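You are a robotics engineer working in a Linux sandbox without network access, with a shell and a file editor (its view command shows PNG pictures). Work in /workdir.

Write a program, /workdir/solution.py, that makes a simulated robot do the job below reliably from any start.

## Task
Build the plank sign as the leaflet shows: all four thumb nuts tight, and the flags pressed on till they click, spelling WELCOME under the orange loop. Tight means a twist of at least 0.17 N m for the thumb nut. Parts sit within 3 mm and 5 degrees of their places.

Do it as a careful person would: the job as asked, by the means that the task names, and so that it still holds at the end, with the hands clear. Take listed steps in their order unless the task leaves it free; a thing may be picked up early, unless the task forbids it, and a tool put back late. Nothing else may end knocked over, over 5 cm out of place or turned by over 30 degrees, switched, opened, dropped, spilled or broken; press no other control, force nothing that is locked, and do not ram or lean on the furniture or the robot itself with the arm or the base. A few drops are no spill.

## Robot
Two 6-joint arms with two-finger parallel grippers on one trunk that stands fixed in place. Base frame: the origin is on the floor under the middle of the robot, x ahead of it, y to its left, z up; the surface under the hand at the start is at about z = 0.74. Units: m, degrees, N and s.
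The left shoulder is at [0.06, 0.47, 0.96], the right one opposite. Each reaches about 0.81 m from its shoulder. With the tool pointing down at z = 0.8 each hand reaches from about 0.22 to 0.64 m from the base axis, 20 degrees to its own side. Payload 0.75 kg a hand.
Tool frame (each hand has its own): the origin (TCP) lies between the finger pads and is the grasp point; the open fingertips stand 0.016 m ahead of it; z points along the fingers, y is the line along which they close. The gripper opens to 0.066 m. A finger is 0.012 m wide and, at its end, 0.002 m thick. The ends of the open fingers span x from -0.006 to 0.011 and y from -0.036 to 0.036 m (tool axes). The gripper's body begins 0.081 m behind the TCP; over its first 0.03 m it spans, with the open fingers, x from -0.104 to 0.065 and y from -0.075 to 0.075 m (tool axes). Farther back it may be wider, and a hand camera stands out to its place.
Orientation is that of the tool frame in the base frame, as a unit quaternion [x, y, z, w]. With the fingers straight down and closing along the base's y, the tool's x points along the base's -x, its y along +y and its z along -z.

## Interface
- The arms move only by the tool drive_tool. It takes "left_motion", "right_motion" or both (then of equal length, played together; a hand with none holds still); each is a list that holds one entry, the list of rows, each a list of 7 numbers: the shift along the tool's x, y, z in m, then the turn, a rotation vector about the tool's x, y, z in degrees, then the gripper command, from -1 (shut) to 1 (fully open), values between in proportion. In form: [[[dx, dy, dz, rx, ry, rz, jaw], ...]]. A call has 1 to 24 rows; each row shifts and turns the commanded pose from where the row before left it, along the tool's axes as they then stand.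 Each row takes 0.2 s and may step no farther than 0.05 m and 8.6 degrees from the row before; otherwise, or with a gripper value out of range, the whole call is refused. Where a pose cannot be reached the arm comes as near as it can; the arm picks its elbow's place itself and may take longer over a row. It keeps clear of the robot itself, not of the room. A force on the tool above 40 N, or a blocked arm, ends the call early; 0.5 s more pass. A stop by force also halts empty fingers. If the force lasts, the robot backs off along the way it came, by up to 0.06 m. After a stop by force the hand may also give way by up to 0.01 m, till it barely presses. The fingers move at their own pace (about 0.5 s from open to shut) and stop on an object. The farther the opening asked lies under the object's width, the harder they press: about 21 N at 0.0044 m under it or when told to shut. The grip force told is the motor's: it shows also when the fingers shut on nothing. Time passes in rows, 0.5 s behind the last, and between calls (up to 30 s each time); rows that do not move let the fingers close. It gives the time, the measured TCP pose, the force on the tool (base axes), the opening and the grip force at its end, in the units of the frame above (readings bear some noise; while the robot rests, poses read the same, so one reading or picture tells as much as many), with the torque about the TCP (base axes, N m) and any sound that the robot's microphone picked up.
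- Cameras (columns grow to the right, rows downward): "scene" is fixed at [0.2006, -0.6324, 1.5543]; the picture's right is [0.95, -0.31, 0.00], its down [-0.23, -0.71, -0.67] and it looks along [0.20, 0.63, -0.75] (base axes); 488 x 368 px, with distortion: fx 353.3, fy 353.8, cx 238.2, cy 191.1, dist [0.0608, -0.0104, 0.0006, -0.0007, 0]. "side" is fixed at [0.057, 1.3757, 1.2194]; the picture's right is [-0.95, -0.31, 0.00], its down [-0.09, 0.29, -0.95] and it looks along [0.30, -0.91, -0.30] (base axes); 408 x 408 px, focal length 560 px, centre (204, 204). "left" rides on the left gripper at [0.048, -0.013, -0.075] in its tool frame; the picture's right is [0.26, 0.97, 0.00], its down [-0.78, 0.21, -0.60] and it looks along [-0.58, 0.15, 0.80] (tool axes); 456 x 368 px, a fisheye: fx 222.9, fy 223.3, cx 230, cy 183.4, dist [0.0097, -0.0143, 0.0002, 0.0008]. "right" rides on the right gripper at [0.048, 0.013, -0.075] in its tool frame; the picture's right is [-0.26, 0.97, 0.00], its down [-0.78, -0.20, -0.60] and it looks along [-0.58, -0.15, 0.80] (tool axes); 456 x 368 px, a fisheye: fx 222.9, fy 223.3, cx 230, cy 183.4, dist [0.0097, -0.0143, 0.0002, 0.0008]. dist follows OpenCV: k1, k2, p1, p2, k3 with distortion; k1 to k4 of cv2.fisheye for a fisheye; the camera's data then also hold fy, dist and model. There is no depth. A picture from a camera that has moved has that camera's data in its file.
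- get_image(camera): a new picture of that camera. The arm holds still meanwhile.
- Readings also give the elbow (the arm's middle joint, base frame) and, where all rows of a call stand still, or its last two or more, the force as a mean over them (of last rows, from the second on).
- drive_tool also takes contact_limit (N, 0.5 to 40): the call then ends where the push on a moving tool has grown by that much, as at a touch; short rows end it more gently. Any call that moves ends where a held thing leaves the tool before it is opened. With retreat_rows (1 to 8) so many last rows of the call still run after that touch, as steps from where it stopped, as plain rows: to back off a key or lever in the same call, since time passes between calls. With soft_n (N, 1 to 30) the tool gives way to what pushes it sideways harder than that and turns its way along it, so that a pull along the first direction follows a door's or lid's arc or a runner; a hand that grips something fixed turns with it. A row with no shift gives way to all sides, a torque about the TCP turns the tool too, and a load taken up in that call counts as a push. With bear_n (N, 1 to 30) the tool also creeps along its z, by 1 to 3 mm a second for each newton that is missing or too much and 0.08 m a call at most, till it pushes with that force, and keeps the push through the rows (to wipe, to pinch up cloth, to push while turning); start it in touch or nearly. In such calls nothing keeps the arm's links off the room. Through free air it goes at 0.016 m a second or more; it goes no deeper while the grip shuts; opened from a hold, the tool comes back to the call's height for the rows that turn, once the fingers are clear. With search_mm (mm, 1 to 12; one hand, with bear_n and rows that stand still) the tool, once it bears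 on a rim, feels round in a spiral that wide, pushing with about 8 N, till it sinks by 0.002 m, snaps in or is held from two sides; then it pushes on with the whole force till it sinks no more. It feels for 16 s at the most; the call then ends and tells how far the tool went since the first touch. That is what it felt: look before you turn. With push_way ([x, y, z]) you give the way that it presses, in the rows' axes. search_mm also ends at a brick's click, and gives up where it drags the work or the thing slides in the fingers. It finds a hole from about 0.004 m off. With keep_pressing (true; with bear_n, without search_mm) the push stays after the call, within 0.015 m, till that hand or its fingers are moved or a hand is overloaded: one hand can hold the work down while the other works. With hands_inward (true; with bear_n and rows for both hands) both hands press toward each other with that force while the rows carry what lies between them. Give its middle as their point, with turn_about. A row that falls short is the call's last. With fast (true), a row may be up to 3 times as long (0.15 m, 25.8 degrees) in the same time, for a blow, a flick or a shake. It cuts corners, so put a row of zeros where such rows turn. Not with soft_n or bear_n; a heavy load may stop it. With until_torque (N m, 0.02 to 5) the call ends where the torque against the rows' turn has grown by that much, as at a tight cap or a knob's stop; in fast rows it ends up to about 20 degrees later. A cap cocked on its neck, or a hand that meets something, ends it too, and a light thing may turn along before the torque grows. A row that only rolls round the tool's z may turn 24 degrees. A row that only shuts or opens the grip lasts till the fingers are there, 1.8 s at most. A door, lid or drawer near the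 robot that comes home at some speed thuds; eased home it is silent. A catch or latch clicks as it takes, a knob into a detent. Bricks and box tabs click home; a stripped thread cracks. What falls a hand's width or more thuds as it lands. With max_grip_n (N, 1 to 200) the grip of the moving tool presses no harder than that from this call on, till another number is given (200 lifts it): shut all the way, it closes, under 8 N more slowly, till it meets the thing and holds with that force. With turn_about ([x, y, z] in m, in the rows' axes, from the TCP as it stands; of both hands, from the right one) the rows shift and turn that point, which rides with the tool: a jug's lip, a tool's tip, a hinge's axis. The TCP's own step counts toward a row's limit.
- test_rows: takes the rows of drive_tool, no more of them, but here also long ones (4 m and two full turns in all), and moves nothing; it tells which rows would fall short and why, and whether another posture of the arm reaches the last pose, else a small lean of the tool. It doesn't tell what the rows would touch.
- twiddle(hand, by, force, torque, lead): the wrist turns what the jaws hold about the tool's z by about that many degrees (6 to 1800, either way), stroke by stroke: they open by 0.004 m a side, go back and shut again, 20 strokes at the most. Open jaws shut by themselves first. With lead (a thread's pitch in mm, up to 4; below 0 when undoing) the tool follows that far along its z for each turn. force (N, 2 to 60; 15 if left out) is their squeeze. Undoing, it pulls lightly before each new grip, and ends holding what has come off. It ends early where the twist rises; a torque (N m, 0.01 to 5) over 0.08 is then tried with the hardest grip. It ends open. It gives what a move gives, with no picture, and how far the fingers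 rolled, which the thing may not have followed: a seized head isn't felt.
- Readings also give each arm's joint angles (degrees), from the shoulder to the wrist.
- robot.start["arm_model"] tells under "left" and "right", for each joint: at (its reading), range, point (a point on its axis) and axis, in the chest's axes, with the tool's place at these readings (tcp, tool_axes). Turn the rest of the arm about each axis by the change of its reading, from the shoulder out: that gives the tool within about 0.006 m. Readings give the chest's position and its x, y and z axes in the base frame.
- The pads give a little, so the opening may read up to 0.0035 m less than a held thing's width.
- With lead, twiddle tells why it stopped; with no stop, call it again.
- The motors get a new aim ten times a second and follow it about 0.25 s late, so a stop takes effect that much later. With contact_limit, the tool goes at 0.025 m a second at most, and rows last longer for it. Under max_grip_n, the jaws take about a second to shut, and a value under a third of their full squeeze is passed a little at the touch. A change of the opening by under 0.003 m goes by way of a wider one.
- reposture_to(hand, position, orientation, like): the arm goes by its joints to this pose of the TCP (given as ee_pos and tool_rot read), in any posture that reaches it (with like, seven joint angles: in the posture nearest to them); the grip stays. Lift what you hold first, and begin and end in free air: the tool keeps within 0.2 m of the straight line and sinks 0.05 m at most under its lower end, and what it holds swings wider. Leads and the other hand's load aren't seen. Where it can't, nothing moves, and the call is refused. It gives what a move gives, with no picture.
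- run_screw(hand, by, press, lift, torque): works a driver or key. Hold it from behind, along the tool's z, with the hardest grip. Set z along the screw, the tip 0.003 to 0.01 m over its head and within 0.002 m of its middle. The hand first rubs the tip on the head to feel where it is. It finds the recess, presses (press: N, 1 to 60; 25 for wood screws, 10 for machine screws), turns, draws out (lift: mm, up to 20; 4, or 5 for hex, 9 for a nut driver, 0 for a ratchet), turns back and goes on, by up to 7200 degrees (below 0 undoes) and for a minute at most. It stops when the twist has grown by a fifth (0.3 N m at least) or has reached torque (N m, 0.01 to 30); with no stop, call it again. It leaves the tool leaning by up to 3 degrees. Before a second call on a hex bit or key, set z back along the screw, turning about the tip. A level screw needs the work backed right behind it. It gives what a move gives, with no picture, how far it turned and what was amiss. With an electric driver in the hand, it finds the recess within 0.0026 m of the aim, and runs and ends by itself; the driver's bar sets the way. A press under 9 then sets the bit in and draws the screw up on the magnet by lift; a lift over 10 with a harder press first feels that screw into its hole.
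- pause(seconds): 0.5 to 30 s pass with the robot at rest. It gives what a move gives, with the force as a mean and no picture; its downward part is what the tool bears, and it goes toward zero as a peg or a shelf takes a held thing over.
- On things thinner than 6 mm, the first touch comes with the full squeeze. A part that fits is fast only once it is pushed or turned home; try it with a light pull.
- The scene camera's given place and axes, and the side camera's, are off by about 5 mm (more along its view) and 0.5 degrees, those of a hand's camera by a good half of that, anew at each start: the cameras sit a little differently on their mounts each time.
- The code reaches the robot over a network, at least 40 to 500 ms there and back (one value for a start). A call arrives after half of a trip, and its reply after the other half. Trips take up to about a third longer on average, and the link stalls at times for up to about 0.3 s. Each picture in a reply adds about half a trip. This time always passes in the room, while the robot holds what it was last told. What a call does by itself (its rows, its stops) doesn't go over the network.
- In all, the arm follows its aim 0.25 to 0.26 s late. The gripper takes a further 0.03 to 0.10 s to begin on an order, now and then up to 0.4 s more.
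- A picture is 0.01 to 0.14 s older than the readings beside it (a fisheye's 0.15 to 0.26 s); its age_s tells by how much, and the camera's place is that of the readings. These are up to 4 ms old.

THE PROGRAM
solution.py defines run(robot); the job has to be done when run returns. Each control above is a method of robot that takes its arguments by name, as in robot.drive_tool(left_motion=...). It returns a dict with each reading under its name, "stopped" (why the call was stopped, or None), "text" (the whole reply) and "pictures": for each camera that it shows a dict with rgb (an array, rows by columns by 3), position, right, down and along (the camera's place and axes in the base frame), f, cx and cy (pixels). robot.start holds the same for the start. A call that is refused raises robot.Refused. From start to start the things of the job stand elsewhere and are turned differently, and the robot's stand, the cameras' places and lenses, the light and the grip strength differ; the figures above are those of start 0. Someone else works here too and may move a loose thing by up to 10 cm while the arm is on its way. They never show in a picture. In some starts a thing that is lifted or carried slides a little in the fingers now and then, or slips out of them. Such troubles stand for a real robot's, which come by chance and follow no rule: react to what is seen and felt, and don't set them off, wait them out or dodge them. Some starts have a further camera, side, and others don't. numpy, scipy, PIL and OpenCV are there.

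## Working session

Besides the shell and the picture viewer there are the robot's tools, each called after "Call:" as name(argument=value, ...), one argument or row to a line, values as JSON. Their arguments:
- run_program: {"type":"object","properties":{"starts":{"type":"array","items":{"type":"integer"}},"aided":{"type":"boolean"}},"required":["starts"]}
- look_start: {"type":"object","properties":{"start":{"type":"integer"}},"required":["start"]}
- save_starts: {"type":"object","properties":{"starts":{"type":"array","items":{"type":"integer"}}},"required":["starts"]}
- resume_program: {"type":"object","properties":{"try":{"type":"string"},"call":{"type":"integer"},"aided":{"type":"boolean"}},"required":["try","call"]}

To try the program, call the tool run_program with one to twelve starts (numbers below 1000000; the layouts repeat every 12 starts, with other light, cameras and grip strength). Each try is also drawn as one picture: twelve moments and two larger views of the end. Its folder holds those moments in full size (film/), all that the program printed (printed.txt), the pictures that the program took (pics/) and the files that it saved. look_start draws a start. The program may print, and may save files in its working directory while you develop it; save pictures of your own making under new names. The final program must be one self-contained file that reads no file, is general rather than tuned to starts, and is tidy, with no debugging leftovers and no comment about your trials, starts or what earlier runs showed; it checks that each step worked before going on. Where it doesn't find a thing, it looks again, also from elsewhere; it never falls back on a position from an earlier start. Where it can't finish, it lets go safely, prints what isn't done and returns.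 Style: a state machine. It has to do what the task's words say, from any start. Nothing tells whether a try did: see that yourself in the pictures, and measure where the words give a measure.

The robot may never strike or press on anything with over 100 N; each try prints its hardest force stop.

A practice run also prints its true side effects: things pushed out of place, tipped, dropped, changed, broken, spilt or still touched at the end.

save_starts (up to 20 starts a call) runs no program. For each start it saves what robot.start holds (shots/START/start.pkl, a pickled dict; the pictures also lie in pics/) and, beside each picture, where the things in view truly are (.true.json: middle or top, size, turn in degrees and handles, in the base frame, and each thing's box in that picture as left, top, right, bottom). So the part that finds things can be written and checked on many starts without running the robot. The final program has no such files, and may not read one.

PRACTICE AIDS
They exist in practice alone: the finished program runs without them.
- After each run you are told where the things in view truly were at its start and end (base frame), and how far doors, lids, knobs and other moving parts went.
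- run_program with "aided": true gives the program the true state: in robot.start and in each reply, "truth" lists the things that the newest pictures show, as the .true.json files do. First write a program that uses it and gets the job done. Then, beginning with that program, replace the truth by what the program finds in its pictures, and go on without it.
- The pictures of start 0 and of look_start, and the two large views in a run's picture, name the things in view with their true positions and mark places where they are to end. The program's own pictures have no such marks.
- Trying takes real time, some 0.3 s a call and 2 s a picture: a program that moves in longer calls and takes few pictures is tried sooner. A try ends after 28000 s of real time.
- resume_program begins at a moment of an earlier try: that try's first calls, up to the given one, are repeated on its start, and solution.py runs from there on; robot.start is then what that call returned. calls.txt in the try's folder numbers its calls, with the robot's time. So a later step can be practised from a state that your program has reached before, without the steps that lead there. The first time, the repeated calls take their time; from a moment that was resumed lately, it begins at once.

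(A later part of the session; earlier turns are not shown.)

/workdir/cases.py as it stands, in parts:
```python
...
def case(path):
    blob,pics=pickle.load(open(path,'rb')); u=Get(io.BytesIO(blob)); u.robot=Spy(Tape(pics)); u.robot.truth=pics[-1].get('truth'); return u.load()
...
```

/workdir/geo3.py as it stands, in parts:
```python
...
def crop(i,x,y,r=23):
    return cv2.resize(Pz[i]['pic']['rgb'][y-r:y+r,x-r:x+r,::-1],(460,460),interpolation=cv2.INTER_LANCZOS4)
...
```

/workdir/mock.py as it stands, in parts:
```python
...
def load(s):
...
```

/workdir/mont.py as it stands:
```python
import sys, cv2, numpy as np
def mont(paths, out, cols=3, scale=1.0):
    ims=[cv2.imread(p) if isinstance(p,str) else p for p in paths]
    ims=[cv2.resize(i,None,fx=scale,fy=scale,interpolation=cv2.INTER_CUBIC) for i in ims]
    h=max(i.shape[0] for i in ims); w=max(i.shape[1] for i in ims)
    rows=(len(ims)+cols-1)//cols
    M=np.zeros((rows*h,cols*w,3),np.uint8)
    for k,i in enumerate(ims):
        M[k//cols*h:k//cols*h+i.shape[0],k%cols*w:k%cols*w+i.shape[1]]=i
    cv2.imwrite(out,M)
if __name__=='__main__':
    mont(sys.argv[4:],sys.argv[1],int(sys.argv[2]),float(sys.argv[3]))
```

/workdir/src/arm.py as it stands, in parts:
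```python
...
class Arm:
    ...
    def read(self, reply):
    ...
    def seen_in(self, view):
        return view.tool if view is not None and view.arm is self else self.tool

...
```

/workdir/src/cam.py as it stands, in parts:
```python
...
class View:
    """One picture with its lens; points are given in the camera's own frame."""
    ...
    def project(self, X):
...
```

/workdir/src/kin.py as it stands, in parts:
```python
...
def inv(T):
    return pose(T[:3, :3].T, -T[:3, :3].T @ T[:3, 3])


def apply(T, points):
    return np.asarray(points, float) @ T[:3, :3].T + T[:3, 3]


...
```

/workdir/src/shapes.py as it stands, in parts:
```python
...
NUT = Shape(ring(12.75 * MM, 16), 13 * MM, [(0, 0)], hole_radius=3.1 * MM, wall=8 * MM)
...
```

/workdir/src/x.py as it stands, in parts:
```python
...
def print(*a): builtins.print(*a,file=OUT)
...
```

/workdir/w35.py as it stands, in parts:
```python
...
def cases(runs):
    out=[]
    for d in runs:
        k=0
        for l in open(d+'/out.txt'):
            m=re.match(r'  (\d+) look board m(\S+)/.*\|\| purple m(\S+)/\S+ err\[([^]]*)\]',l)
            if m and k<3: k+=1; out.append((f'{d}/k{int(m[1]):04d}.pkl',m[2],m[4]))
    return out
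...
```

```bash
cd /workdir; cat src/x.py mock.py cases.py f.sh tr.sh ed.py; cat src/cam.py
```

```text
import pickle, time, os, traceback, builtins, json
np.set_printoptions(precision=1,suppress=True,linewidth=200)
G=globals()
OUT=None
def print(*a): builtins.print(*a,file=OUT)
def f1(a): return '['+' '.join(f'{x:.1f}' for x in np.ravel(a))+']'
class Spy:
    def __init__(s,r): s.r=r; s.start=r.start; s.Refused=r.Refused; s.truth=r.start.get('truth'); s.n=0; s.log=[]; s.clock=0
    def __getattr__(s,n):
        def f(**k):
            s.n+=1
            o=getattr(s.r,n)(**k)
            if n=='get_image': s.truth=o.get('truth')
            s.clock=o.get('clock',s.clock)
            s.log.append(dict(kind=n,args=k,reply=o))
            t=' ; '.join(x for x in o['text'].split('\n') if not x.startswith(('left_','right_','clock','chest','left joints','right joints','stops so far','stopped in')))
            if n!='get_image' and (t or o['stopped']): print(f'   >{s.n}',t[:150],'|',(o['stopped'] or '')[:100])
            return o
        return f
class Put(pickle.Pickler):
    def persistent_id(s,o):
        if isinstance(o,Spy): return 'robot'
        if isinstance(o,(Shape,type)):
            for k,v in G.items():
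                if v is o: return k
            for i,(sh,_,_) in enumerate(HAND_BODIES):
                if sh is o: return i
class Get(pickle.Unpickler):
    def persistent_load(s,k): return s.robot if k=='robot' else HAND_BODIES[k][0] if isinstance(k,int) else G[k]
def restore(path,robot):
    u=Get(open(path,'rb')); u.robot=robot; b,name,robot.n=u.load(); return b,getattr(b,name)
def draw(v,scale=2,gam=.8):
    im=np.ascontiguousarray(((v.rgb.clip(0,255)[:,:,::-1]/255)**gam*255*(0.55+0.45*v.clear[...,None])).astype(np.uint8)); im=cv2.resize(im,None,fx=scale,fy=scale,interpolation=cv2.INTER_CUBIC)
    for g in getattr(v,'groups',[]):
        u=v.project(apply(inv(v.T)@g.thing.seen_in(v),g.P))
        for p,h in zip((u+.5)*scale-.5,g.hit): cv2.circle(im,(int(p[0]*16),int(p[1]*16)),12,(255,255,0) if h else (0,0,255),-1,cv2.LINE_AA,4)
    return im
NM=dict(W='orange l',E='cream',L='purple l',C='green l',O='yellow',M='pink')
def true_of(truth,thing):
    best=None
    for t in truth or []:
        n=t['name']; x,y,z=t['centre']; yaw=t['yaw']; top=t['foot_top_z'][1]
        if NM.get(thing.name,thing.name) not in n: continue
        if 'board' in n: T=flat(x,y,.754,yaw)@pose(None,(0,-.0205,0))
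        elif 'black' in n: T=flat(x,y,z+.0003,yaw)@pose(None,(-.0085,0,0))
        elif 'plank' in n: T=flat(x,y,z+.004,yaw)
        elif 'strap' in n: T=flat(x,y,z+.0025,yaw+90)
        elif 'nut' in n: T=flat(x,y,z+.0065,yaw)
        else: T=flat(x,y,z+.006,yaw)@pose(None,(0,.003,0))
        d=np.linalg.norm((T-thing.T)[:2,3])
        if d<.06 and (best is None or d<best[0]): best=d,T,t['tilt']
    return best
def versus(b,thing,view=None):
    """estimate minus truth; for parts on or over the board both relative to the board"""
    r=true_of(b.robot.truth,thing)
    if not r: return ''
    T,U=thing.seen_in(view),r[1]; rb=true_of(b.robot.truth,b.scene.board)
    sym={PLANK:2,STRAP:2,NUT:0}.get(thing.shape,1); ang=lambda A,B:wrapped((heading(A)-heading(B))*sym)/sym/DEG if sym else 0
    if thing.parent is not None and rb and b.scene.board.distance(T[:3,3])<0:
        T,U=inv(b.scene.board.T)@T,inv(rb[1])@U
        return f'err{f1(np.r_[(T-U)[:3,3]/MM,ang(T,U)])} trueoff{f1(np.r_[(U-b.seat)[:3,3]/MM,ang(U,b.seat)])} tilt {r[2]}'
    return f'err{f1(np.r_[(T-U)[:3,3]/MM,ang(T,U)])}'
_look,_gaps,_adjust,_shut=Builder.look,Builder.gaps,adjust,Builder.shut
LAST=[]
def adjust(views,*a,**k): LAST[:]=views; return _adjust(views,*a,**k)
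def look(b,arm,thing,watcher=None,extra=(),steady=False):
    before=thing.T; import io; buf=io.BytesIO(); Put(buf).dump((b,arm,thing,watcher,extra,steady)); k=len(b.robot.log)
    try: return _look(b,arm,thing,watcher,extra,steady)
    finally:
        pickle.dump((buf.getvalue(),[l['reply'] for l in b.robot.log[k:]]),open(f'k{b.robot.n:04d}.pkl','wb'))
        cv2.imwrite(f'o{b.robot.n:04d}.jpg',np.hstack([draw(v) for v in LAST[:2]]))
        s=f'  {b.robot.n} look {thing.name[:6]} m{thing.match:.2f}/{thing.support:.0f} mv{f1((difference(thing.T,before)/UNITS)[[0,1,2,5]])} {versus(b,thing)} F{f1(arm.force)}'
        for t in list(extra)+[arm.held]*bool(arm.held): s+=f' || {t.name[:6]} m{t.match:.2f}/{t.support:.0f} {versus(b,t,LAST[0])}'
        print(s)
def gaps(b,steady=False):
    g=_gaps(b,steady); print('      gaps',f1(g[0]/MM),f1(g[1]/MM),'hand',f1(difference(b.part.local,inv(b.transfer.grasp.T))/UNITS),f'w{b.arm.width/MM:.1f}'); return g
def shut(arm,thing,width):
    try: _shut(arm,thing,width)
    finally: print(f'      shut {arm.width/MM:.1f} of {width/MM:.1f} F{f1(arm.force)}')
_roll=Arm.roll_to
def roll_to(a,angle,*x,**k):
    r=_roll(a,angle,*x,**k); print(f'      roll {angle/DEG:.0f} lag {a.wound_up:.2f} tq {a.twist} w{a.width/MM:.1f} p{f1(a.tool[:3,3]/MM)} F{f1(a.force)}'); return r
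Builder.look,Builder.gaps,Builder.shut,Arm.roll_to=look,gaps,staticmethod(shut),roll_to
_wig=Arm.wiggle
def wiggle(a,end,*x):
    n=a.robot.n; _wig(a,end,*x); print(f'      wiggle {a.robot.n-n} left {(a.tool-end)[2,3]/MM:.1f} F{f1(a.force)}')
Arm.wiggle=wiggle
def announce(b,name):
    s=f'{b.robot.n} t={b.robot.clock:.0f} {name.upper()}'
    if name=='fetch':
        t=b.transfer; s+=f' {t.part.name} {t.arm.side} tilt {np.degrees(np.arccos(np.clip(-t.grasp.T[2,2],-1,1))):.0f} open {(t.grasp.opening-t.grasp.width)/MM:.0f} cost {t.cost:.1f} from {f1(t.part.T[:3,3]/MM)} to {f1(t.place[:3,3]/MM)} {"mount" if t.mounts else "relay"}'
    if name=='drag': s+=f' {b.pull.arm.side} {f1(b.pull.path[0]/UNITS[[0,1,5]])} -> {f1(b.pull.path[-1]/UNITS[[0,1,5]])}'
    print(s)
def run(robot):
    global OUT
    OUT=open('out.txt','w',buffering=1)
    robot=Spy(robot); conf=json.load(open('/workdir/v/conf.json'))
    if robot.start.get('clock',0)>0: b,state=restore(conf['resume'],robot); state=getattr(b,conf.get('state') or state.__name__)
    else: b=Builder(robot); state=b.survey
    T0=time.time()
    if b.arms[0].__dict__.get('partner') is None: b.arms[0].partner,b.arms[1].partner=b.arms[::-1]
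    try:
        exp=conf.get('exp',{}).get(os.getcwd().split('start')[-1])
        if exp: exec(open(exp).read(),{**G,'b':b}); state=None
        while state:
            name=state.__name__; announce(b,name); n=robot.n; t0=time.process_time()
            Put(open(f'c{n:04d}_{name}.pkl','wb')).dump((b,name,n))
            if b.setbacks>conf.get('setbacks',99) or len(b.todo)<=conf.get('left',-1) or time.time()-T0>conf.get('wall',1e9): break
            try: state=b.step(state)
            finally:
                if robot.log: pickle.dump(robot.log,open(f'l{n:04d}_{name}.pkl','wb')); robot.log=[]
            if name=='survey': print('   ',' '.join(f'{t.name[:2]} m{t.match:.2f}' for t in b.scene.things if t),f'cpu {time.process_time()-t0:.0f}')
    except Exception: print(traceback.format_exc())
    builtins.print('setbacks',b.setbacks,'todo',len(b.todo))
exec(open('dev.py').read())
class Fake(Builder):
    def say(s,x): s.out.append(x)
    def drag(s):
        arm,stud,g,path,sw=s.pull; b=s.scene.board; s.pull=None; s.pulls+=1; s.paths.append(path)
        ok=all(arm.posture(raised(flat(x,y,.754,t/DEG),h)@g.T) is not None for x,y,t in path for h in (0,)) and arm.posture(raised(b.T,HOVER)@g.T) is not None
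        x,y,t=path[-1]+rng.normal(size=3)*[.002,.002,.015]; b.lay(flat(x,y,.754,t/DEG))
        s.say(f'pull{arm.side[0]}{tilt(g):.0f}{"" if ok else "BAD"}(room {Bench(s.scene,s.arms).room(path).min()/MM:.0f} ->{x/MM:.0f},{y/MM:.0f},{t/DEG:.0f})'); return s.choose
    def fetch(s):
        t=s.transfer; p=s.part; s.n+=1
        if s.n>60: s.say('LOOP'); return None
        g=t.grasp; flags=('' if g.opening-g.width>.0155 else 'n' if g.depth>.0041 else 's')
        s.say(f'{p.name[:2]}{"=" if t.mounts else ">"}{s.arm.side[0]}{tilt(g):.0f}{flags}:{t.cost:.0f}')
        if t.mounts: s.scene.mount(p,s.seat,FITTINGS[p.shape].on_seat); s.todo.pop(0)
        else: p.lay(t.place); s.spots.append(Thing(p.name,p.shape,t.place))
        return s.choose
    def inspect(s): return None
    def recover(s): s.say('FAIL'); return None
def tilt(g): return np.degrees(np.arccos(np.clip(-g.T[2,2],-1,1)))
rng=np.random.default_rng(1)
def picture(b,first):
    im=np.full((330,620,3),255,np.uint8); px=lambda p:(np.stack([330-p[...,1]*450,(0.85-p[...,0])*450],-1)).round().astype(np.int32)
    for t,c in [(t,(0,0,0)) for t in first+[b.scene.tray,b.scene.rack]]+[(Thing('',BOARD,flat(x,y,0,a/DEG)),(230,200,160)) for p in b.paths for x,y,a in p[3::3]]+[(b.scene.board,(200,0,0))]+[(t,(0,0,255)) for t in b.spots]:
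        cv2.polylines(im,[px(apply(t.T,lift(t.shape.outline)))],True,c,1)
    return im
def load(s):
    rp=Replay(f'runs/021_start{s}/log.pkl'); rp.Refused=Trouble; b=Fake(rp); d=pickle.load(open(f'v/scene{s}.pkl','rb')); b.out=[]; b.paths=[]; b.spots=[]; b.n=0
    for a,e in zip(b.arms,d['errors']): a.errors=e
    sc=b.scene
    for n,T in d['things']:
        if n=='board': sc.board=Thing(n,BOARD,T)
        elif n=='tray': sc.tray=Thing(n,TRAY,level(T,TRAY_RIM))
        else: sc.loose.append(Thing(n,SHAPES[n],T))
    sc.rack=sc.rack_under([p for p in sc.loose if p.shape in LONG and p.T[2,3]>RAILS]); sc.front=min(t.corners[:,0].min() for t in sc.loose+[sc.tray,sc.rack]); return b
if __name__=='__main__':
  for s in sys.argv[1:]:
    b=load(s); first=[Thing(t.name,t.shape,t.T) for t in b.scene.things]; t0=time.time(); st=b.choose
    while st: st=b.step(st)
    print(s,f'{time.time()-t0:.0f}s',b.n,' '.join(b.out),flush=True); cv2.imwrite(f'v/p{s}.png',picture(b,first))
exec(open('dev.py').read()); exec(open('src/x.py').read()); import io
from builtins import print
class Tape:
    Refused=KeyError; start={}
    def __init__(s,log): s.log=list(log)
    def __getattr__(s,n): return lambda **k: s.log.pop(0)
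def case(path):
    blob,pics=pickle.load(open(path,'rb')); u=Get(io.BytesIO(blob)); u.robot=Spy(Tape(pics)); u.robot.truth=pics[-1].get('truth'); return u.load()
def run_case(path):
    b,arm,thing,watcher,extra,*more=case(path); ok=True
    try: _look(b,arm,thing,watcher,extra,*more)
    except Trouble: ok=False
    return b,arm,thing,extra,ok
def error(b,thing,view):
    r=true_of(b.robot.truth,thing); rb=true_of(b.robot.truth,b.scene.board)
    if not r or not rb: return np.full(4,np.nan)
    T,U=inv(b.scene.board.T)@thing.seen_in(view),inv(rb[1])@r[1]; sym={PLANK:2,STRAP:2,NUT:0}.get(thing.shape,1)
    return np.r_[(T-U)[:3,3]/MM,wrapped((heading(T)-heading(U))*sym)/sym/DEG if sym else 0]
def pick(run,a,b): return [p for p in sorted(glob.glob(f'runs/{run}/k*.pkl')) if a<=int(p[-8:-4])<=b]
#!/bin/bash
./seg.sh $1 $2 $3 | cut -c1-${4:-210} | sed 's/look board/lb/; s/trueoff/to/; s/ mv\[[^]]*\] err\[[^]]*\] F\(.*||\)/ F\1/'
#!/bin/bash
# troubles only
for d in "$@"; do echo "== ${d##*_}: $(./sm.sh $d | tail -1 | sed 's/stopped in row [0-9]* (\([a-z]*\) hand)/\1/g; s/; the commanded pose[^]!]*//g; s/\[>[0-9]*  | [a-z]*: the held[^]]*\] //g' | tr ' ' '\n' | awk '{printf "%s ",$0}' | sed -E 's/[0-9]+[=>][a-zA-Z]+\.[lr][0-9]* (w |snap )?(snap |w )?ok; //g; s/[0-9]+SURVEY //g; s/[0-9]+RECOVER //g')"; done
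def sub(f,a,b):
    f=f if '.' in f else f'src/{f}.py'
    s=open(f).read(); assert s.count(a)==1,(f,a,s.count(a)); open(f,'w').write(s.replace(a,b))
def between(f,a,b,new):
    f=f if '.' in f else f'src/{f}.py'
    s=open(f).read(); assert s.count(a)==1,(f,a,s.count(a)); i=s.index(a); j=s.index(b,i); open(f,'w').write(s[:i]+new+s[j:])
import cv2

LENS_FIELD = 1.02
FINGER_HULLS = [np.array(hull) * MM for hull in (
    [(9.5, 0, 15), (-2, 0, 15), (9.5, 2, 15), (-2, 2, 15), (20.5, 5.6, -40), (20, 23.5, -40), (-20, 6.7, -57),
     (-20, 25, -57)],
    [(x, y, z) for y in (6, 27) for x, z in ((19, -38), (26, -44), (27.5, -52), (21, -62), (21, -70), (-22, -70),
                                             (-22, -55))])]


class View:
    """One picture with its lens; points are given in the camera's own frame."""

    def __init__(self, picture, arm=None):
        axes = np.array([picture['right'], picture['down'], picture['along']], float).T
        self.T = pose(Rot.from_matrix(axes).as_matrix(), picture['position'])
        self.f = np.array([picture['f'], picture.get('fy', picture['f'])])
        self.c = np.array([picture['cx'], picture['cy']])
        self.dist = np.array(picture.get('dist', np.zeros(5)), float)
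        self.fisheye = picture.get('model') == 'fisheye'
        self.rgb = np.asarray(picture['rgb'], np.float32)
        self.arm, self.tool, self.mount = arm, self.T, np.eye(4)
        self.clear = np.zeros(self.rgb.shape[:2], np.float32)
        self.clear[3:-3, 3:-3] = 1
        self.reckoned, self.lever = self.T, np.eye(6)
        self.spread = np.array([0.02 * MM] * 3 + [0.01 * DEG] * 3)
        if arm is not None:
            self.joints, self.width = arm.exact_joints(self.T @ inv(arm.nominal_mount), arm.joints), arm.width
            self.reckon()
            self.mask_fingers(arm.width)
        self.correct(np.zeros(6))
        light = np.sqrt(self.rgb + 10)
        rough = np.linalg.norm(light - cv2.blur(light, (5, 5)), axis=2)
        self.grain = 0.03 + 0.7 * float(np.median(rough[self.clear > 0]))

    def reckon(self):
        self.mount = self.arm.mount
        self.reckoned, self.lever = self.arm.forward(self.joints)
        self.correct(np.zeros(6))

    def correct(self, twist):
        self.tool = shifted(self.reckoned, twist)
        self.T = self.tool @ self.mount

    def mask_fingers(self, width):
        rows, columns = np.indices(self.clear.shape)
        self.clear[np.hypot(columns - self.c[0], rows - self.c[1]) > LENS_FIELD * self.f[0]] = 0
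        for side in (-1, 1):
            for hull in FINGER_HULLS:
                corners = apply(inv(self.mount), (hull + [0, width / 2, 0]) * [1, side, 1])
                share = np.linspace(0, 1, 7)[:, None, None, None]
                lines = self.project((corners[:, None] * share + corners * (1 - share)).reshape(-1, 3))
                outline = cv2.convexHull(np.round(lines).astype(np.int32))
                cv2.fillConvexPoly(self.clear, outline, 0)
                cv2.polylines(self.clear, [outline], True, 0, 9)

    def project(self, X):
        r = np.hypot(X[..., 0], X[..., 1]) + 1e-12
        k = self.dist
        if self.fisheye:
            t = np.arctan2(r, X[..., 2])
            q = t * t
            s = t * (1 + q * (k[0] + q * (k[1] + q * (k[2] + q * k[3])))) / r
        else:
            s = 1 / np.maximum(X[..., 2], 1e-3)
            q = np.minimum((r * s) ** 2, 3.0)
            s = s * (1 + q * (k[0] + q * k[1]))
        return self.c + self.f * X[..., :2] * s[..., None]

    def rays(self, pixels):
        m = (np.asarray(pixels, float) - self.c) / self.f
        d = np.linalg.norm(m, axis=-1) + 1e-12
        k, t = self.dist, d.copy()
        for _ in range(8):
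            q = t * t
            t = d / (1 + q * (k[0] + q * (k[1] + (q * (k[2] + q * k[3]) if self.fisheye else 0))))
        t = t if self.fisheye else np.arctan(t)
        return np.concatenate([m * (np.sin(t) / d)[..., None], np.cos(t)[..., None]], -1)


def sample(image, pixels, how=cv2.INTER_LINEAR):
    pixels = np.asarray(pixels, np.float32)
    grid = pixels.reshape(-1, pixels.shape[-2], 2) if pixels.ndim > 2 else pixels[:, None]
    out = cv2.remap(image, grid, None, how, borderMode=cv2.BORDER_CONSTANT)
    return out.reshape(pixels.shape[:-1] + image.shape[2:])
```

```bash
cd /workdir; ./tr.sh runs/035_* | cut -c1-900; ls runs | tail -30 | tr '\n' ' '; cat seg.sh sm.sh
```

```text
== start44: 44>O.r 55DRAG 72DRAG 86DRAG 355>str.l 400>nut.r 576>nut.r 1149>W.r8 1219>E.r8 1269>L.r31 1321>C.r8 1332=C.r8 [>1353 heard: pop |] snap w w snap ok; 1398=O.r w [>1466 heard: pop |] w snap w 1535PUSH 1555PUSH ok; 1613>E.r 1673INSPECT 1725PUSH 1744PUSH ok; 1761PUSH 1778PUSH ok; 1795PUSH 1808PUSH ok; 1828PUSH snap ok; 1839>O.r8 !!fetch: the fingers missed the O!! 1897PUSH 1913PUSH ok; 1943PUSH 1961PUSH ok; 1983PUSH 1998PUSH ok; !!the sign is built!! t=3786 
== start45: 44>E.r16 57>nut.r 67DRAG 83DRAG 99=pur.l !!present: left: the held thing left the tool!! ok; 159>bla.l 169=bla.l w w w w w ok; 396>str.l 434>nut.r 627>nut.r 813>nut.r8 1033>nut.r37 1222>W.r 1276>E.r 1324>L.l37 1378>C.r 1424>O.r 1470>M.r 1579INSPECT !!the sign is built!! t=3576 
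== start46: !!survey: not all parts are to be seen!! 88>M.r !!fetch: the M is not where it was!! 134>O.r8 147>M.r 164>nut.l 175DRAG 190DRAG 407>str.l 655>nut.r 1309>W.r24 1367>E.r 1414>L.r37 1611=E.r16 w w snap ok; 1693INSPECT !!the sign is built!! t=3484 
== start47: 44>C.r 56DRAG !!drag: the left hand does not reach [0.3 0.1 0.8]!! 109DRAG !!drag: the left hand does not reach [0.3 0.1 0.8]!! 153DRAG 166DRAG !!drag: the left hand does not reach [0.3 0.1 0.8]!! 216DRAG 232DRAG 247DRAG !!choose: no hand has a way to go on with the purple plank!! !!choose: no hand has a way to go on with the purple plank!! !!choose: no hand has a way to go on with the purple plank!! !!choose: no hand has a way to go on with the purple plank!! !!choose: no hand has a way to go on with the purple plank!! t=988 
== start48: 44>W.l16 57>nut.r8 !!fetch: the nut is not where it was!! 104>nut.r8 116DRAG 133DRAG 183>bla.l 361>nut.r 591>nut.r8 1186>E.r8 1253>L.r8 1264=L.l !!fetch: the L is not where it was!! 1313=L.l8 w w w w snap ok; 1402>C.r8 1414=C.l w w snap ok; 1475>O.r8 1522=M.r16 w w snap ok; 1591>E.l48 1637INSPECT !!the sign is built!! t=3275 
== start49: 44>M.r 57>nut.r8 76DRAG 88DRAG 259>str.l8 309>nut.r8 526>nut.r8 971>nut.r37 1165>W.r8 1296>C.r16 !!fetch: the right hand does not reach [ 0.3 -0.2  0.8]!! 1348>C.r16 1364=C.r w w snap ok; 1442=O.r16 [>1474 heard: pop |] w snap w 1511PUSH 1527PUSH ok; 1546=M.r w w w snap ok; 1660=E.r16 w snap [>1705 heard: pop |] 1709PUSH snap ok; 1720INSPECT 1772PUSH 1790PUSH ok; 1808PUSH 1825PUSH ok; 1846PUSH 1862PUSH ok; 1884PUSH snap ok; 1907PUSH 1920PUSH ok; 1939PUSH 1952PUSH ok; 1970PUSH 1983PUSH ok; !!the sign is built!! t=3708 
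== start50: 44>O.r 53>nut.r 66DRAG 79DRAG 96DRAG 109DRAG 121DRAG 143DRAG 157=pur.l !!present: left: the held thing left the tool!! !!survey: not all parts are to be seen!! ok; 262=bla.l !!present: left: the held thing left the tool!! 319=bla.l !!fetch: the black plank is not where it was!! 472>str.l 734=nut.r w w !!thread: the nut does not go on!! 1099>nut.r 1281>nut.r24 1293=nut.l w w w ok; 1839>E.r24 1854=E.l w w snap ok; 1917INSPECT !!the sign is built!! t=4177 
== start51: 44>M.r8 53>nut.r 68>nut.l24 78DRAG 94DRAG 290>nut.r 477>nut.r !!fetch: the nut is not where it was!! 524>nut.r 1228>W.r 1271>E.r 1317>L.r16 1363>C.r 1411>O.r 1532INSPECT !!the sign is built!! t=3071 
== start52: 44>C.r 56>nut.r8 67DRAG 85DRAG 250>str.l 288>nut.r 497>nut.r 911>nut.r24 1122>W.r8 1171>E.r 1219>L.r8 1460INSPECT !!the sign is built!! t=2773 
== start53: 44DRAG 59DRAG 76DRAG 222>str.l 670>nut.r 883>nut.r 895=nut.l w w w w !!thread: the board is not where it was!! 1091=nut.l [>1101  | left: the force on the tool passed its limit at 40 N (the] !!fetch: left: the force on the tool passed its limit at 40 N (the readings are from after the sto!! 1147=nut.l w w !!run_down: the nut does not get tight!! 1798RETURN_TO_NUT !!run_down: the nut does not get tight!! 2253RETURN_TO_NUT !!return_to_nut: the nut is not where it was!! 2302RETURN_TO_NUT !!return_to_nut: the fingers missed the nut!! 2353RETURN_TO_NUT !!return_to_nut: the nut is not where it was!! 2405RETURN_TO_NUT !!return_to_nut: the nut is not where it was!! t=4087 
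== start54: 44>nut.r 57>nut.r 67>nut.r24 87DRAG 102DRAG 156>bla.l 282>str.l 324>nut.r 540>nut.r 736=nut.r !!present: right: the held thing left the tool!! 792=nut.r !!fetch: the nut is not where it was!! 840=nut.r w !!thread: the nut does not go on!! 951=nut.r w !!thread: the nut does not go on!! 1038=nut.r w !!run_down: the nut does not get tight!! 1586RETURN_TO_NUT !!return_to_nut: the fingers missed the nut!! 1636RETURN_TO_NUT !!return_to_nut: the nut is not where it was!! 1686RETURN_TO_NUT !!run_down: the nut does not get tight!! t=3801 
== start55: 44>L.r16 !!fetch: the L is not where it was!! 90>C.r16 106>W.l24 120>W.l31 133>W.l31 144>W.l31 155>W.l31 173>W.l31 185>W.l31 194>W.l31 209>W.l31 221>W.l31 231>W.l31 246>W.l31 265>W.l31 282>W.l31 295>W.l31 306>W.l31 317>W.l31 328>W.l31 344>W.l31 356>W.l31 370>W.l31 381>W.l31 395>W.l31 410>W.l31 426>W.l31 438>W.l31 450>W.l31 462>W.l31 476>W.l31 489>W.l31 502>W.l31 516>W.l31 535>W.l31 551>W.l31 564>W.l31 575>W.l31 588>W.l31 604>W.l31 615>W.l31 627>W.l31 639>W.l31 655>W.l31 664>W.l31 681>W.l31 698>W.l31 715>W.l31 729>W.l31 740>W.l31 757>W.l31 768>W.l31 780>W.l31 790>W.l31 800>W.l31 811>W.l31 824>W.l31 840>W.l31 851>W.l31 862>W.l31 873>W.l31 886>W.l31 895>W.l31 909>W.l31 925>W.l31 937>W.l31 952>W.l31 970>W.l31 984>W.l31 997>W.l31 1010>W.l31 1023>W.l31 1033>W.l31 1049>W.l31 1062>W.l31 1079>W.l31 1092>W.l31 1105>W.l31 1123>W.l31 1138>W.l31 1152>W.l31 1162>W.l31 1172>W.l31 1183>W.l31
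031_start20 031_start21 031_start22 031_start23 032_start12 033_start32 033_start33 033_start34 033_start35 033_start36 033_start37 033_start38 033_start39 033_start40 033_start41 033_start42 033_start43 034_start35 035_start44 035_start45 035_start46 035_start47 035_start48 035_start49 035_start50 035_start51 035_start52 035_start53 035_start54 035_start55 #!/bin/bash
awk -v a=$2 -v b=$3 '{n=($1+0>0)?$1+0:n} n>=a&&n<=b' runs/$1/out.txt
#!/bin/bash
# summary of a run's out.txt: per part the calls, wiggles and troubles
for d in "$@"; do echo "== $d"; python3 - "$d/out.txt" <<'PY'
import sys,re
out=[];gaps=0;clock=0
for l in open(sys.argv[1]):
    m=re.match(r'(\d+) t=(\d+) ([A-Z_]+)(.*)',l)
    if m:
        n,clock,s,rest=m.groups()
        if s=='FETCH':
            g=re.match(r' (.*) (left|right) tilt (\d+).*(mount|relay)',rest); out.append(f'{n}{"=" if g[4]=="mount" else ">"}{g[1][:3]}.{g[2][0]}{g[3] if g[3]!="0" else ""}')
        elif s in('DRAG','SURVEY','PUSH','RETURN_TO_NUT','RECOVER','INSPECT'): out.append(f'{n}{s}')
    elif l.startswith('      wiggle'): out.append('w')
    elif l.startswith('done'): out.append('ok;')
    elif l.startswith('   >'):
        t=l.strip()
        if 'torque grew' not in t: out.append('snap' if 'snap' in t else '['+t[:90]+']')
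    elif not l.startswith(' ') and l.strip(): out.append('!!'+l.strip()[:120]+'!!')
    elif l.startswith('  File'): out.append(l.strip()[-40:])
print(' '.join(out),f't={clock}')
PY
done
```

```bash
cd /workdir; grep -h -i -E "left the|slip|leaves|thud|held" runs/03[35]_*/out.txt | cut -c1-200 | sort | uniq -c | sort -rn | head -40; ls runs/035_start54 | grep -v -E '^(k|o|l|c)[0-9]'; cat dev.py
```

```text
      1 thread: stopped in row 17 (left hand): the held thing left the tool; the commanded pose is now the measured one
      1 present: stopped in row 24 (left hand): the held thing left the tool; the commanded pose is now the measured one
      1 present: stopped in row 22 (left hand): the held thing left the tool; the commanded pose is now the measured one
      1 present: stopped in row 11 (right hand): the held thing left the tool; the commanded pose is now the measured one
      1 present: stopped in row 11 (left hand): the held thing left the tool; the commanded pose is now the measured one
      1 present: stopped in row 10 (left hand): the held thing left the tool; the commanded pose is now the measured one
      1    >745  | stopped in row 11 (right hand): the held thing left the tool; the commanded pose is now the measured
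      1    >370  | stopped in row 17 (left hand): the held thing left the tool; the commanded pose is now the measured 
      1    >271  | stopped in row 10 (left hand): the held thing left the tool; the commanded pose is now the measured 
      1    >168  | stopped in row 22 (left hand): the held thing left the tool; the commanded pose is now the measured 
      1    >126  | stopped in row 11 (left hand): the held thing left the tool; the commanded pose is now the measured 
      1    >108  | stopped in row 24 (left hand): the held thing left the tool; the commanded pose is now the measured 
calls.txt
film
film.png
out.txt
pics
printed.txt
solution.py
import pickle,sys,glob,time,os
for f in os.environ.get('SRC','kin shapes cam fit arm calib find scene plan drag job').split():
    if os.path.exists(f'/workdir/src/{f}.py'): exec(compile(open(f'/workdir/src/{f}.py').read(),f'src/{f}.py','exec'))
from mont import mont
np.set_printoptions(precision=2,suppress=True,linewidth=200)
SC=np.array([MM]*3+[DEG]*3)
def draw(v,scale=2,gam=.8):
    im=np.ascontiguousarray(((v.rgb.clip(0,255)[:,:,::-1]/255)**gam*255*(0.55+0.45*v.clear[...,None])).astype(np.uint8)); im=cv2.resize(im,None,fx=scale,fy=scale,interpolation=cv2.INTER_CUBIC)
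    for g in getattr(v,'groups',[]):
        u=v.project(apply(inv(v.T)@g.thing.seen_in(v),g.P))
        for p,h in zip((u+.5)*scale-.5,g.hit): cv2.circle(im,(int(p[0]*16),int(p[1]*16)),12,(255,255,0) if h else (0,0,255),-1,cv2.LINE_AA,4)
    return im
def true_poses(truth):
    out=[]
    for t in truth:
        n=t['name']; x,y,z=t['centre']; yaw=t['yaw']; top=t['foot_top_z'][1]
        if 'board' in n: T=flat(x,y,.754,yaw)@pose(None,(0,-.0205,0)); s=BOARD
        elif 'black' in n: T=flat(x,y,z if t['tilt'] else top-.0075,yaw)@pose(None,(-.0085,0,0)); s=ARROW
        elif 'plank' in n: T=flat(x,y,top,yaw); s=PLANK
        elif 'strap' in n: T=flat(x,y,top,yaw+90); s=STRAP
        elif 'nut' in n: T=flat(x,y,top,yaw); s=NUT
        else: T=flat(x,y,top,yaw)@pose(None,(0,.003,0)); s=FLAG
        out.append((n,s,T))
    return out
class Replay:
        s.log=pickle.load(open(path,'rb')); s.start=s.log[0]['start']
    def views(s,arms):
        for i,l in enumerate(s.log[1:]):
            if l['kind']=='get_image':
                h=l['args']['camera']
                if h in arms:
                    v=View(l['reply']['pictures'][h],arms[h]); v.truth=l['reply'].get('truth'); v.index=i; yield v
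            elif 'reply' in l and 'left_ee_pos' in l['reply']:
                for a in arms.values(): a.read(l['reply'])
def survey_of(folder,n=20):
    rp=Replay(folder+'/log.pkl'); arms={h:Arm(rp,h) for h in('left','right')}; views=[]
    for v in rp.views(arms):
        views.append(v)
        if len(views)==n: break
    for a in arms.values(): a.mount=pose(None,mount_shift([v for v in views if v.arm is a]))@a.nominal_mount
    for v in views: v.reckon()
    truth={}
    for tr in [rp.start.get('truth')]+[v.truth for v in views]:
        for t in tr or []: truth[t['name'],tuple(t['centre'])]=t
    return list(arms.values()),views,true_poses(truth.values())
```

```bash
cd /workdir; ./f.sh 035_start54 724 900 200; cat > /tmp/t.py <<'E'
import pickle,sys,glob
for f in sorted(glob.glob(sys.argv[1]+'/l*.pkl')):
    n=int(f.split('/')[-1][1:5])
    if int(sys.argv[2])<=n<=int(sys.argv[3]):
        for l in pickle.load(open(f,'rb')):
            if l['kind']=='get_image':
                t=[(t['centre'],t['tilt'],t['yaw']) for t in l['reply'].get('truth') or [] if 'nut' in t['name']]
                if t: last=t
        print(f,last)
E
python3 /tmp/t.py runs/035_start54 724 860
```

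```text
732 t=1442 VERIFY
  736 lb m0.00/0 F[-7.0 5.8 0.5] || nut m0.91/23 err[-1.3 0.2 0.5 0.0] to[1.4 -0.0 -0.5 0.0] tilt 0
done: nut
736 t=1451 CHOOSE
736 t=1451 FETCH nut right tilt 0 open 16 cost 0.2 from [429.9 -183.6 757.0] to [319.2 -47.2 778.6] mount
  739 look nut m0.94/23 mv[-1.5 2.1 -2.4 0.0] err[-4.6 1.5 -1.9 0.0] F[-1.4 -1.0 3.5]
  741 look nut m1.00/20 mv[0.1 0.1 1.2 0.0] err[-4.5 1.6 -0.7 0.0] F[1.6 1.7 3.3]
      shut 22.4 of 25.5 F[-2.4 -1.6 0.5]
744 t=1466 PRESENT
   >745  | stopped in row 11 (right hand): the held thing left the tool; the commanded pose is now the measured
present: stopped in row 11 (right hand): the held thing left the tool; the commanded pose is now the measured one
745 t=1469 RECOVER
751 t=1477 SURVEY
    bo m0.88 pu m0.99 bl m0.91 gr m0.99 st m1.00 st m1.00 nu m0.98 nu m0.98 C m0.96 W m0.98 E m0.98 M m0.99 L m0.96 E m0.96 O m0.94 nu m0.92 nu m0.74 cpu 34
792 t=1544 CHOOSE
792 t=1544 FETCH nut right tilt 0 open 16 cost 0.2 from [400.6 -154.7 756.9] to [319.0 -47.6 780.4] mount
  794 look nut m0.76/23 mv[1.0 1.0 -4.7 -0.0] err[-5.4 1.2 -4.2 0.0] F[-0.5 -1.6 3.1]
  796 look nut m0.66/20 mv[0.8 0.6 -0.6 -0.0] err[-4.5 1.9 -4.8 0.0] F[1.8 1.9 3.6]
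fetch: the nut is not where it was
796 t=1580 RECOVER
799 t=1586 SURVEY
    bo m0.93 pu m0.99 bl m0.92 gr m0.99 st m0.97 st m0.99 nu m1.00 nu m0.99 W m0.98 C m0.96 E m0.97 M m0.99 L m0.97 E m0.94 O m0.92 nu m0.87 nu m0.71 cpu 35
840 t=1654 CHOOSE
840 t=1654 FETCH nut right tilt 0 open 16 cost 0.3 from [400.6 -154.7 757.1] to [319.0 -47.3 780.7] mount
  842 look nut m0.91/23 mv[1.4 0.3 -5.0 0.0] err[-5.1 0.6 -4.4 0.0] F[1.6 -0.1 2.9]
  844 look nut m0.73/20 mv[0.6 0.2 -0.2 0.0] err[-4.4 0.9 -4.6 0.0] F[1.5 1.9 3.6]
      shut 24.0 of 25.5 F[4.7 5.8 -0.3]
848 t=1695 PRESENT
  851 lb m0.91/23 mv[0.1 0.7 1.1 0.3] err[-6.6 1.2 1.2 0.2] F[-4.1 5.0 3.2]
  858 lb m0.82/8 F[-0.8 -0.6 3.6] || nut m0.69/13 err[-0.1 -0.3 -3.5 0.0] to[-2.1 -4.0 36.5 0.0] tilt 179
      gaps [-2.3 -4.3 33.0] [-2.3 -4.3 33.0] hand [0.3 -0.3 0.7 0.0 0.1 -0.0] w24.0
858 t=1716 THREAD
  860 lb m1.00/9 F[1.6 1.8 4.1] || nut m0.83/14 err[3.2 -0.4 -3.3 0.0] to[-0.1 -2.0 19.5 0.0] tilt 180
      gaps [3.1 -2.5 16.2] [3.1 -2.5 16.2] hand [-2.3 -0.5 0.5 0.0 0.0 0.0] w24.0
  867 lb m0.92/9 F[-5.6 -12.1 1.4] || nut m0.67/14 err[5.5 -1.5 -3.7 0.0] to[-5.1 -0.9 17.5 0.0] tilt 180
      gaps [0.4 -2.4 13.8] [0.4 -2.4 13.8] hand [-2.9 -1.2 0.7 0.0 0.1 0.0] w24.0
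  873 lb m1.00/10 F[7.3 13.5 -3.8] || nut m0.72/14 err[4.0 -1.2 -4.1 0.0] to[-5.1 0.1 16.5 0.0] tilt 180
      gaps [-1.0 -1.1 12.4] [-1.0 -1.1 12.4] hand [-2.0 -0.7 0.9 0.0 0.1 0.0] w24.0
  879 lb m1.00/10 F[4.5 6.8 -6.0] || nut m0.69/13 err[1.4 -0.2 -3.5 0.0] to[-5.1 -0.9 17.5 0.0] tilt 179
      gaps [-3.7 -1.1 14.0] [-3.7 -1.1 14.0] hand [0.3 -0.1 0.6 0.0 0.1 0.0] w24.0
  886 lb m1.00/9 F[7.5 13.3 -6.7] || nut m0.60/14 err[3.9 -0.7 -3.7 0.0] to[-3.1 -1.0 17.5 0.0] tilt 180
      gaps [0.8 -1.7 13.8] [0.8 -1.7 13.8] hand [-2.2 -0.5 0.9 0.0 0.1 0.0] w24.0
      wiggle 14 left 2.6 F[-1.0 -2.7 6.2]
runs/035_start54/l0732_verify.pkl [([0.405, 0.24, 0.773], 0, -131.0), ([0.267, -0.364, 0.746], 0, -16.0), ([0.433, -0.183, 0.75], 0, 109.0), ([0.321, 0.239, 0.773], 0, 17.0)]
runs/035_start54/l0736_fetch.pkl [([0.405, 0.24, 0.773], 0, -131.0), ([0.267, -0.364, 0.746], 0, -16.0), ([0.433, -0.183, 0.75], 0, 109.0), ([0.321, 0.239, 0.773], 0, 17.0)]
runs/035_start54/l0744_present.pkl [([0.405, 0.24, 0.773], 0, -131.0), ([0.267, -0.364, 0.746], 0, -16.0), ([0.433, -0.183, 0.75], 0, 109.0), ([0.321, 0.239, 0.773], 0, 17.0)]
runs/035_start54/l0745_recover.pkl [([0.405, 0.24, 0.773], 0, -131.0), ([0.267, -0.364, 0.746], 0, -16.0), ([0.433, -0.183, 0.75], 0, 109.0), ([0.321, 0.239, 0.773], 0, 17.0)]
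runs/035_start54/l0751_survey.pkl [([0.405, 0.24, 0.773], 0, -131.0), ([0.267, -0.364, 0.746], 0, -16.0), ([0.407, -0.155, 0.75], 180, -44.0), ([0.321, 0.239, 0.773], 0, 17.0)]
runs/035_start54/l0792_fetch.pkl [([0.405, 0.24, 0.773], 0, -131.0), ([0.267, -0.364, 0.746], 0, -16.0), ([0.407, -0.155, 0.75], 180, -44.0), ([0.321, 0.239, 0.773], 0, 17.0)]
runs/035_start54/l0796_recover.pkl [([0.405, 0.24, 0.773], 0, -131.0), ([0.267, -0.364, 0.746], 0, -16.0), ([0.407, -0.155, 0.75], 180, -44.0), ([0.321, 0.239, 0.773], 0, 17.0)]
runs/035_start54/l0799_survey.pkl [([0.405, 0.24, 0.773], 0, -131.0), ([0.267, -0.364, 0.746], 0, -16.0), ([0.407, -0.155, 0.75], 180, -44.0), ([0.321, 0.239, 0.773], 0, 17.0)]
runs/035_start54/l0840_fetch.pkl [([0.405, 0.24, 0.773], 0, -131.0), ([0.267, -0.364, 0.746], 0, -16.0), ([0.407, -0.155, 0.75], 180, -44.0), ([0.321, 0.239, 0.773], 0, 17.0)]
runs/035_start54/l0848_present.pkl [([0.405, 0.24, 0.773], 0, -131.0), ([0.267, -0.364, 0.746], 0, -16.0), ([0.322, -0.046, 0.81], 179, -133.0), ([0.321, 0.239, 0.773], 0, 17.0)]
runs/035_start54/l0858_thread.pkl [([0.407, 0.238, 0.773], 0, -131.0), ([0.267, -0.364, 0.746], 0, -16.0), ([0.328, -0.042, 0.783], 179, -133.0), ([0.323, 0.237, 0.773], 0, 17.0)]
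```

```bash
cd /workdir; cat > /tmp/crop.py <<'E'
exec(open('/workdir/cases.py').read())
ims=[]
for p in sys.argv[1:]:
    b,arm,thing,watcher,extra,*more=case(p)
    pic=b.robot.r.log[0]['pictures'][arm.side] if hasattr(b.robot,'r') else None
    v=View(pic,arm); t=thing if thing.shape is NUT else (arm.held or extra[0])
    u=v.project(apply(inv(v.T),t.seen_in(v)[:3,3][None]))[0].astype(int)
    im=np.pad(v.rgb,((60,60),(60,60),(0,0)))[u[1]+5:u[1]+115,u[0]+5:u[0]+115]
    ims.append(cv2.resize(((im/255)**.8*255).astype(np.uint8)[...,::-1],None,fx=4,fy=4,interpolation=cv2.INTER_CUBIC))
while len(ims)%3: ims.append(ims[0]*0)
cv2.imwrite('/tmp/crop.png',np.vstack([np.hstack(ims[i:i+3]) for i in range(0,len(ims),3)]))
E
python3 /tmp/crop.py runs/035_start54/k0739.pkl runs/035_start54/k0741.pkl runs/035_start54/k0794.pkl runs/035_start54/k0796.pkl runs/035_start54/k0844.pkl runs/035_start54/k0858.pkl
```

```text
(no output)
```

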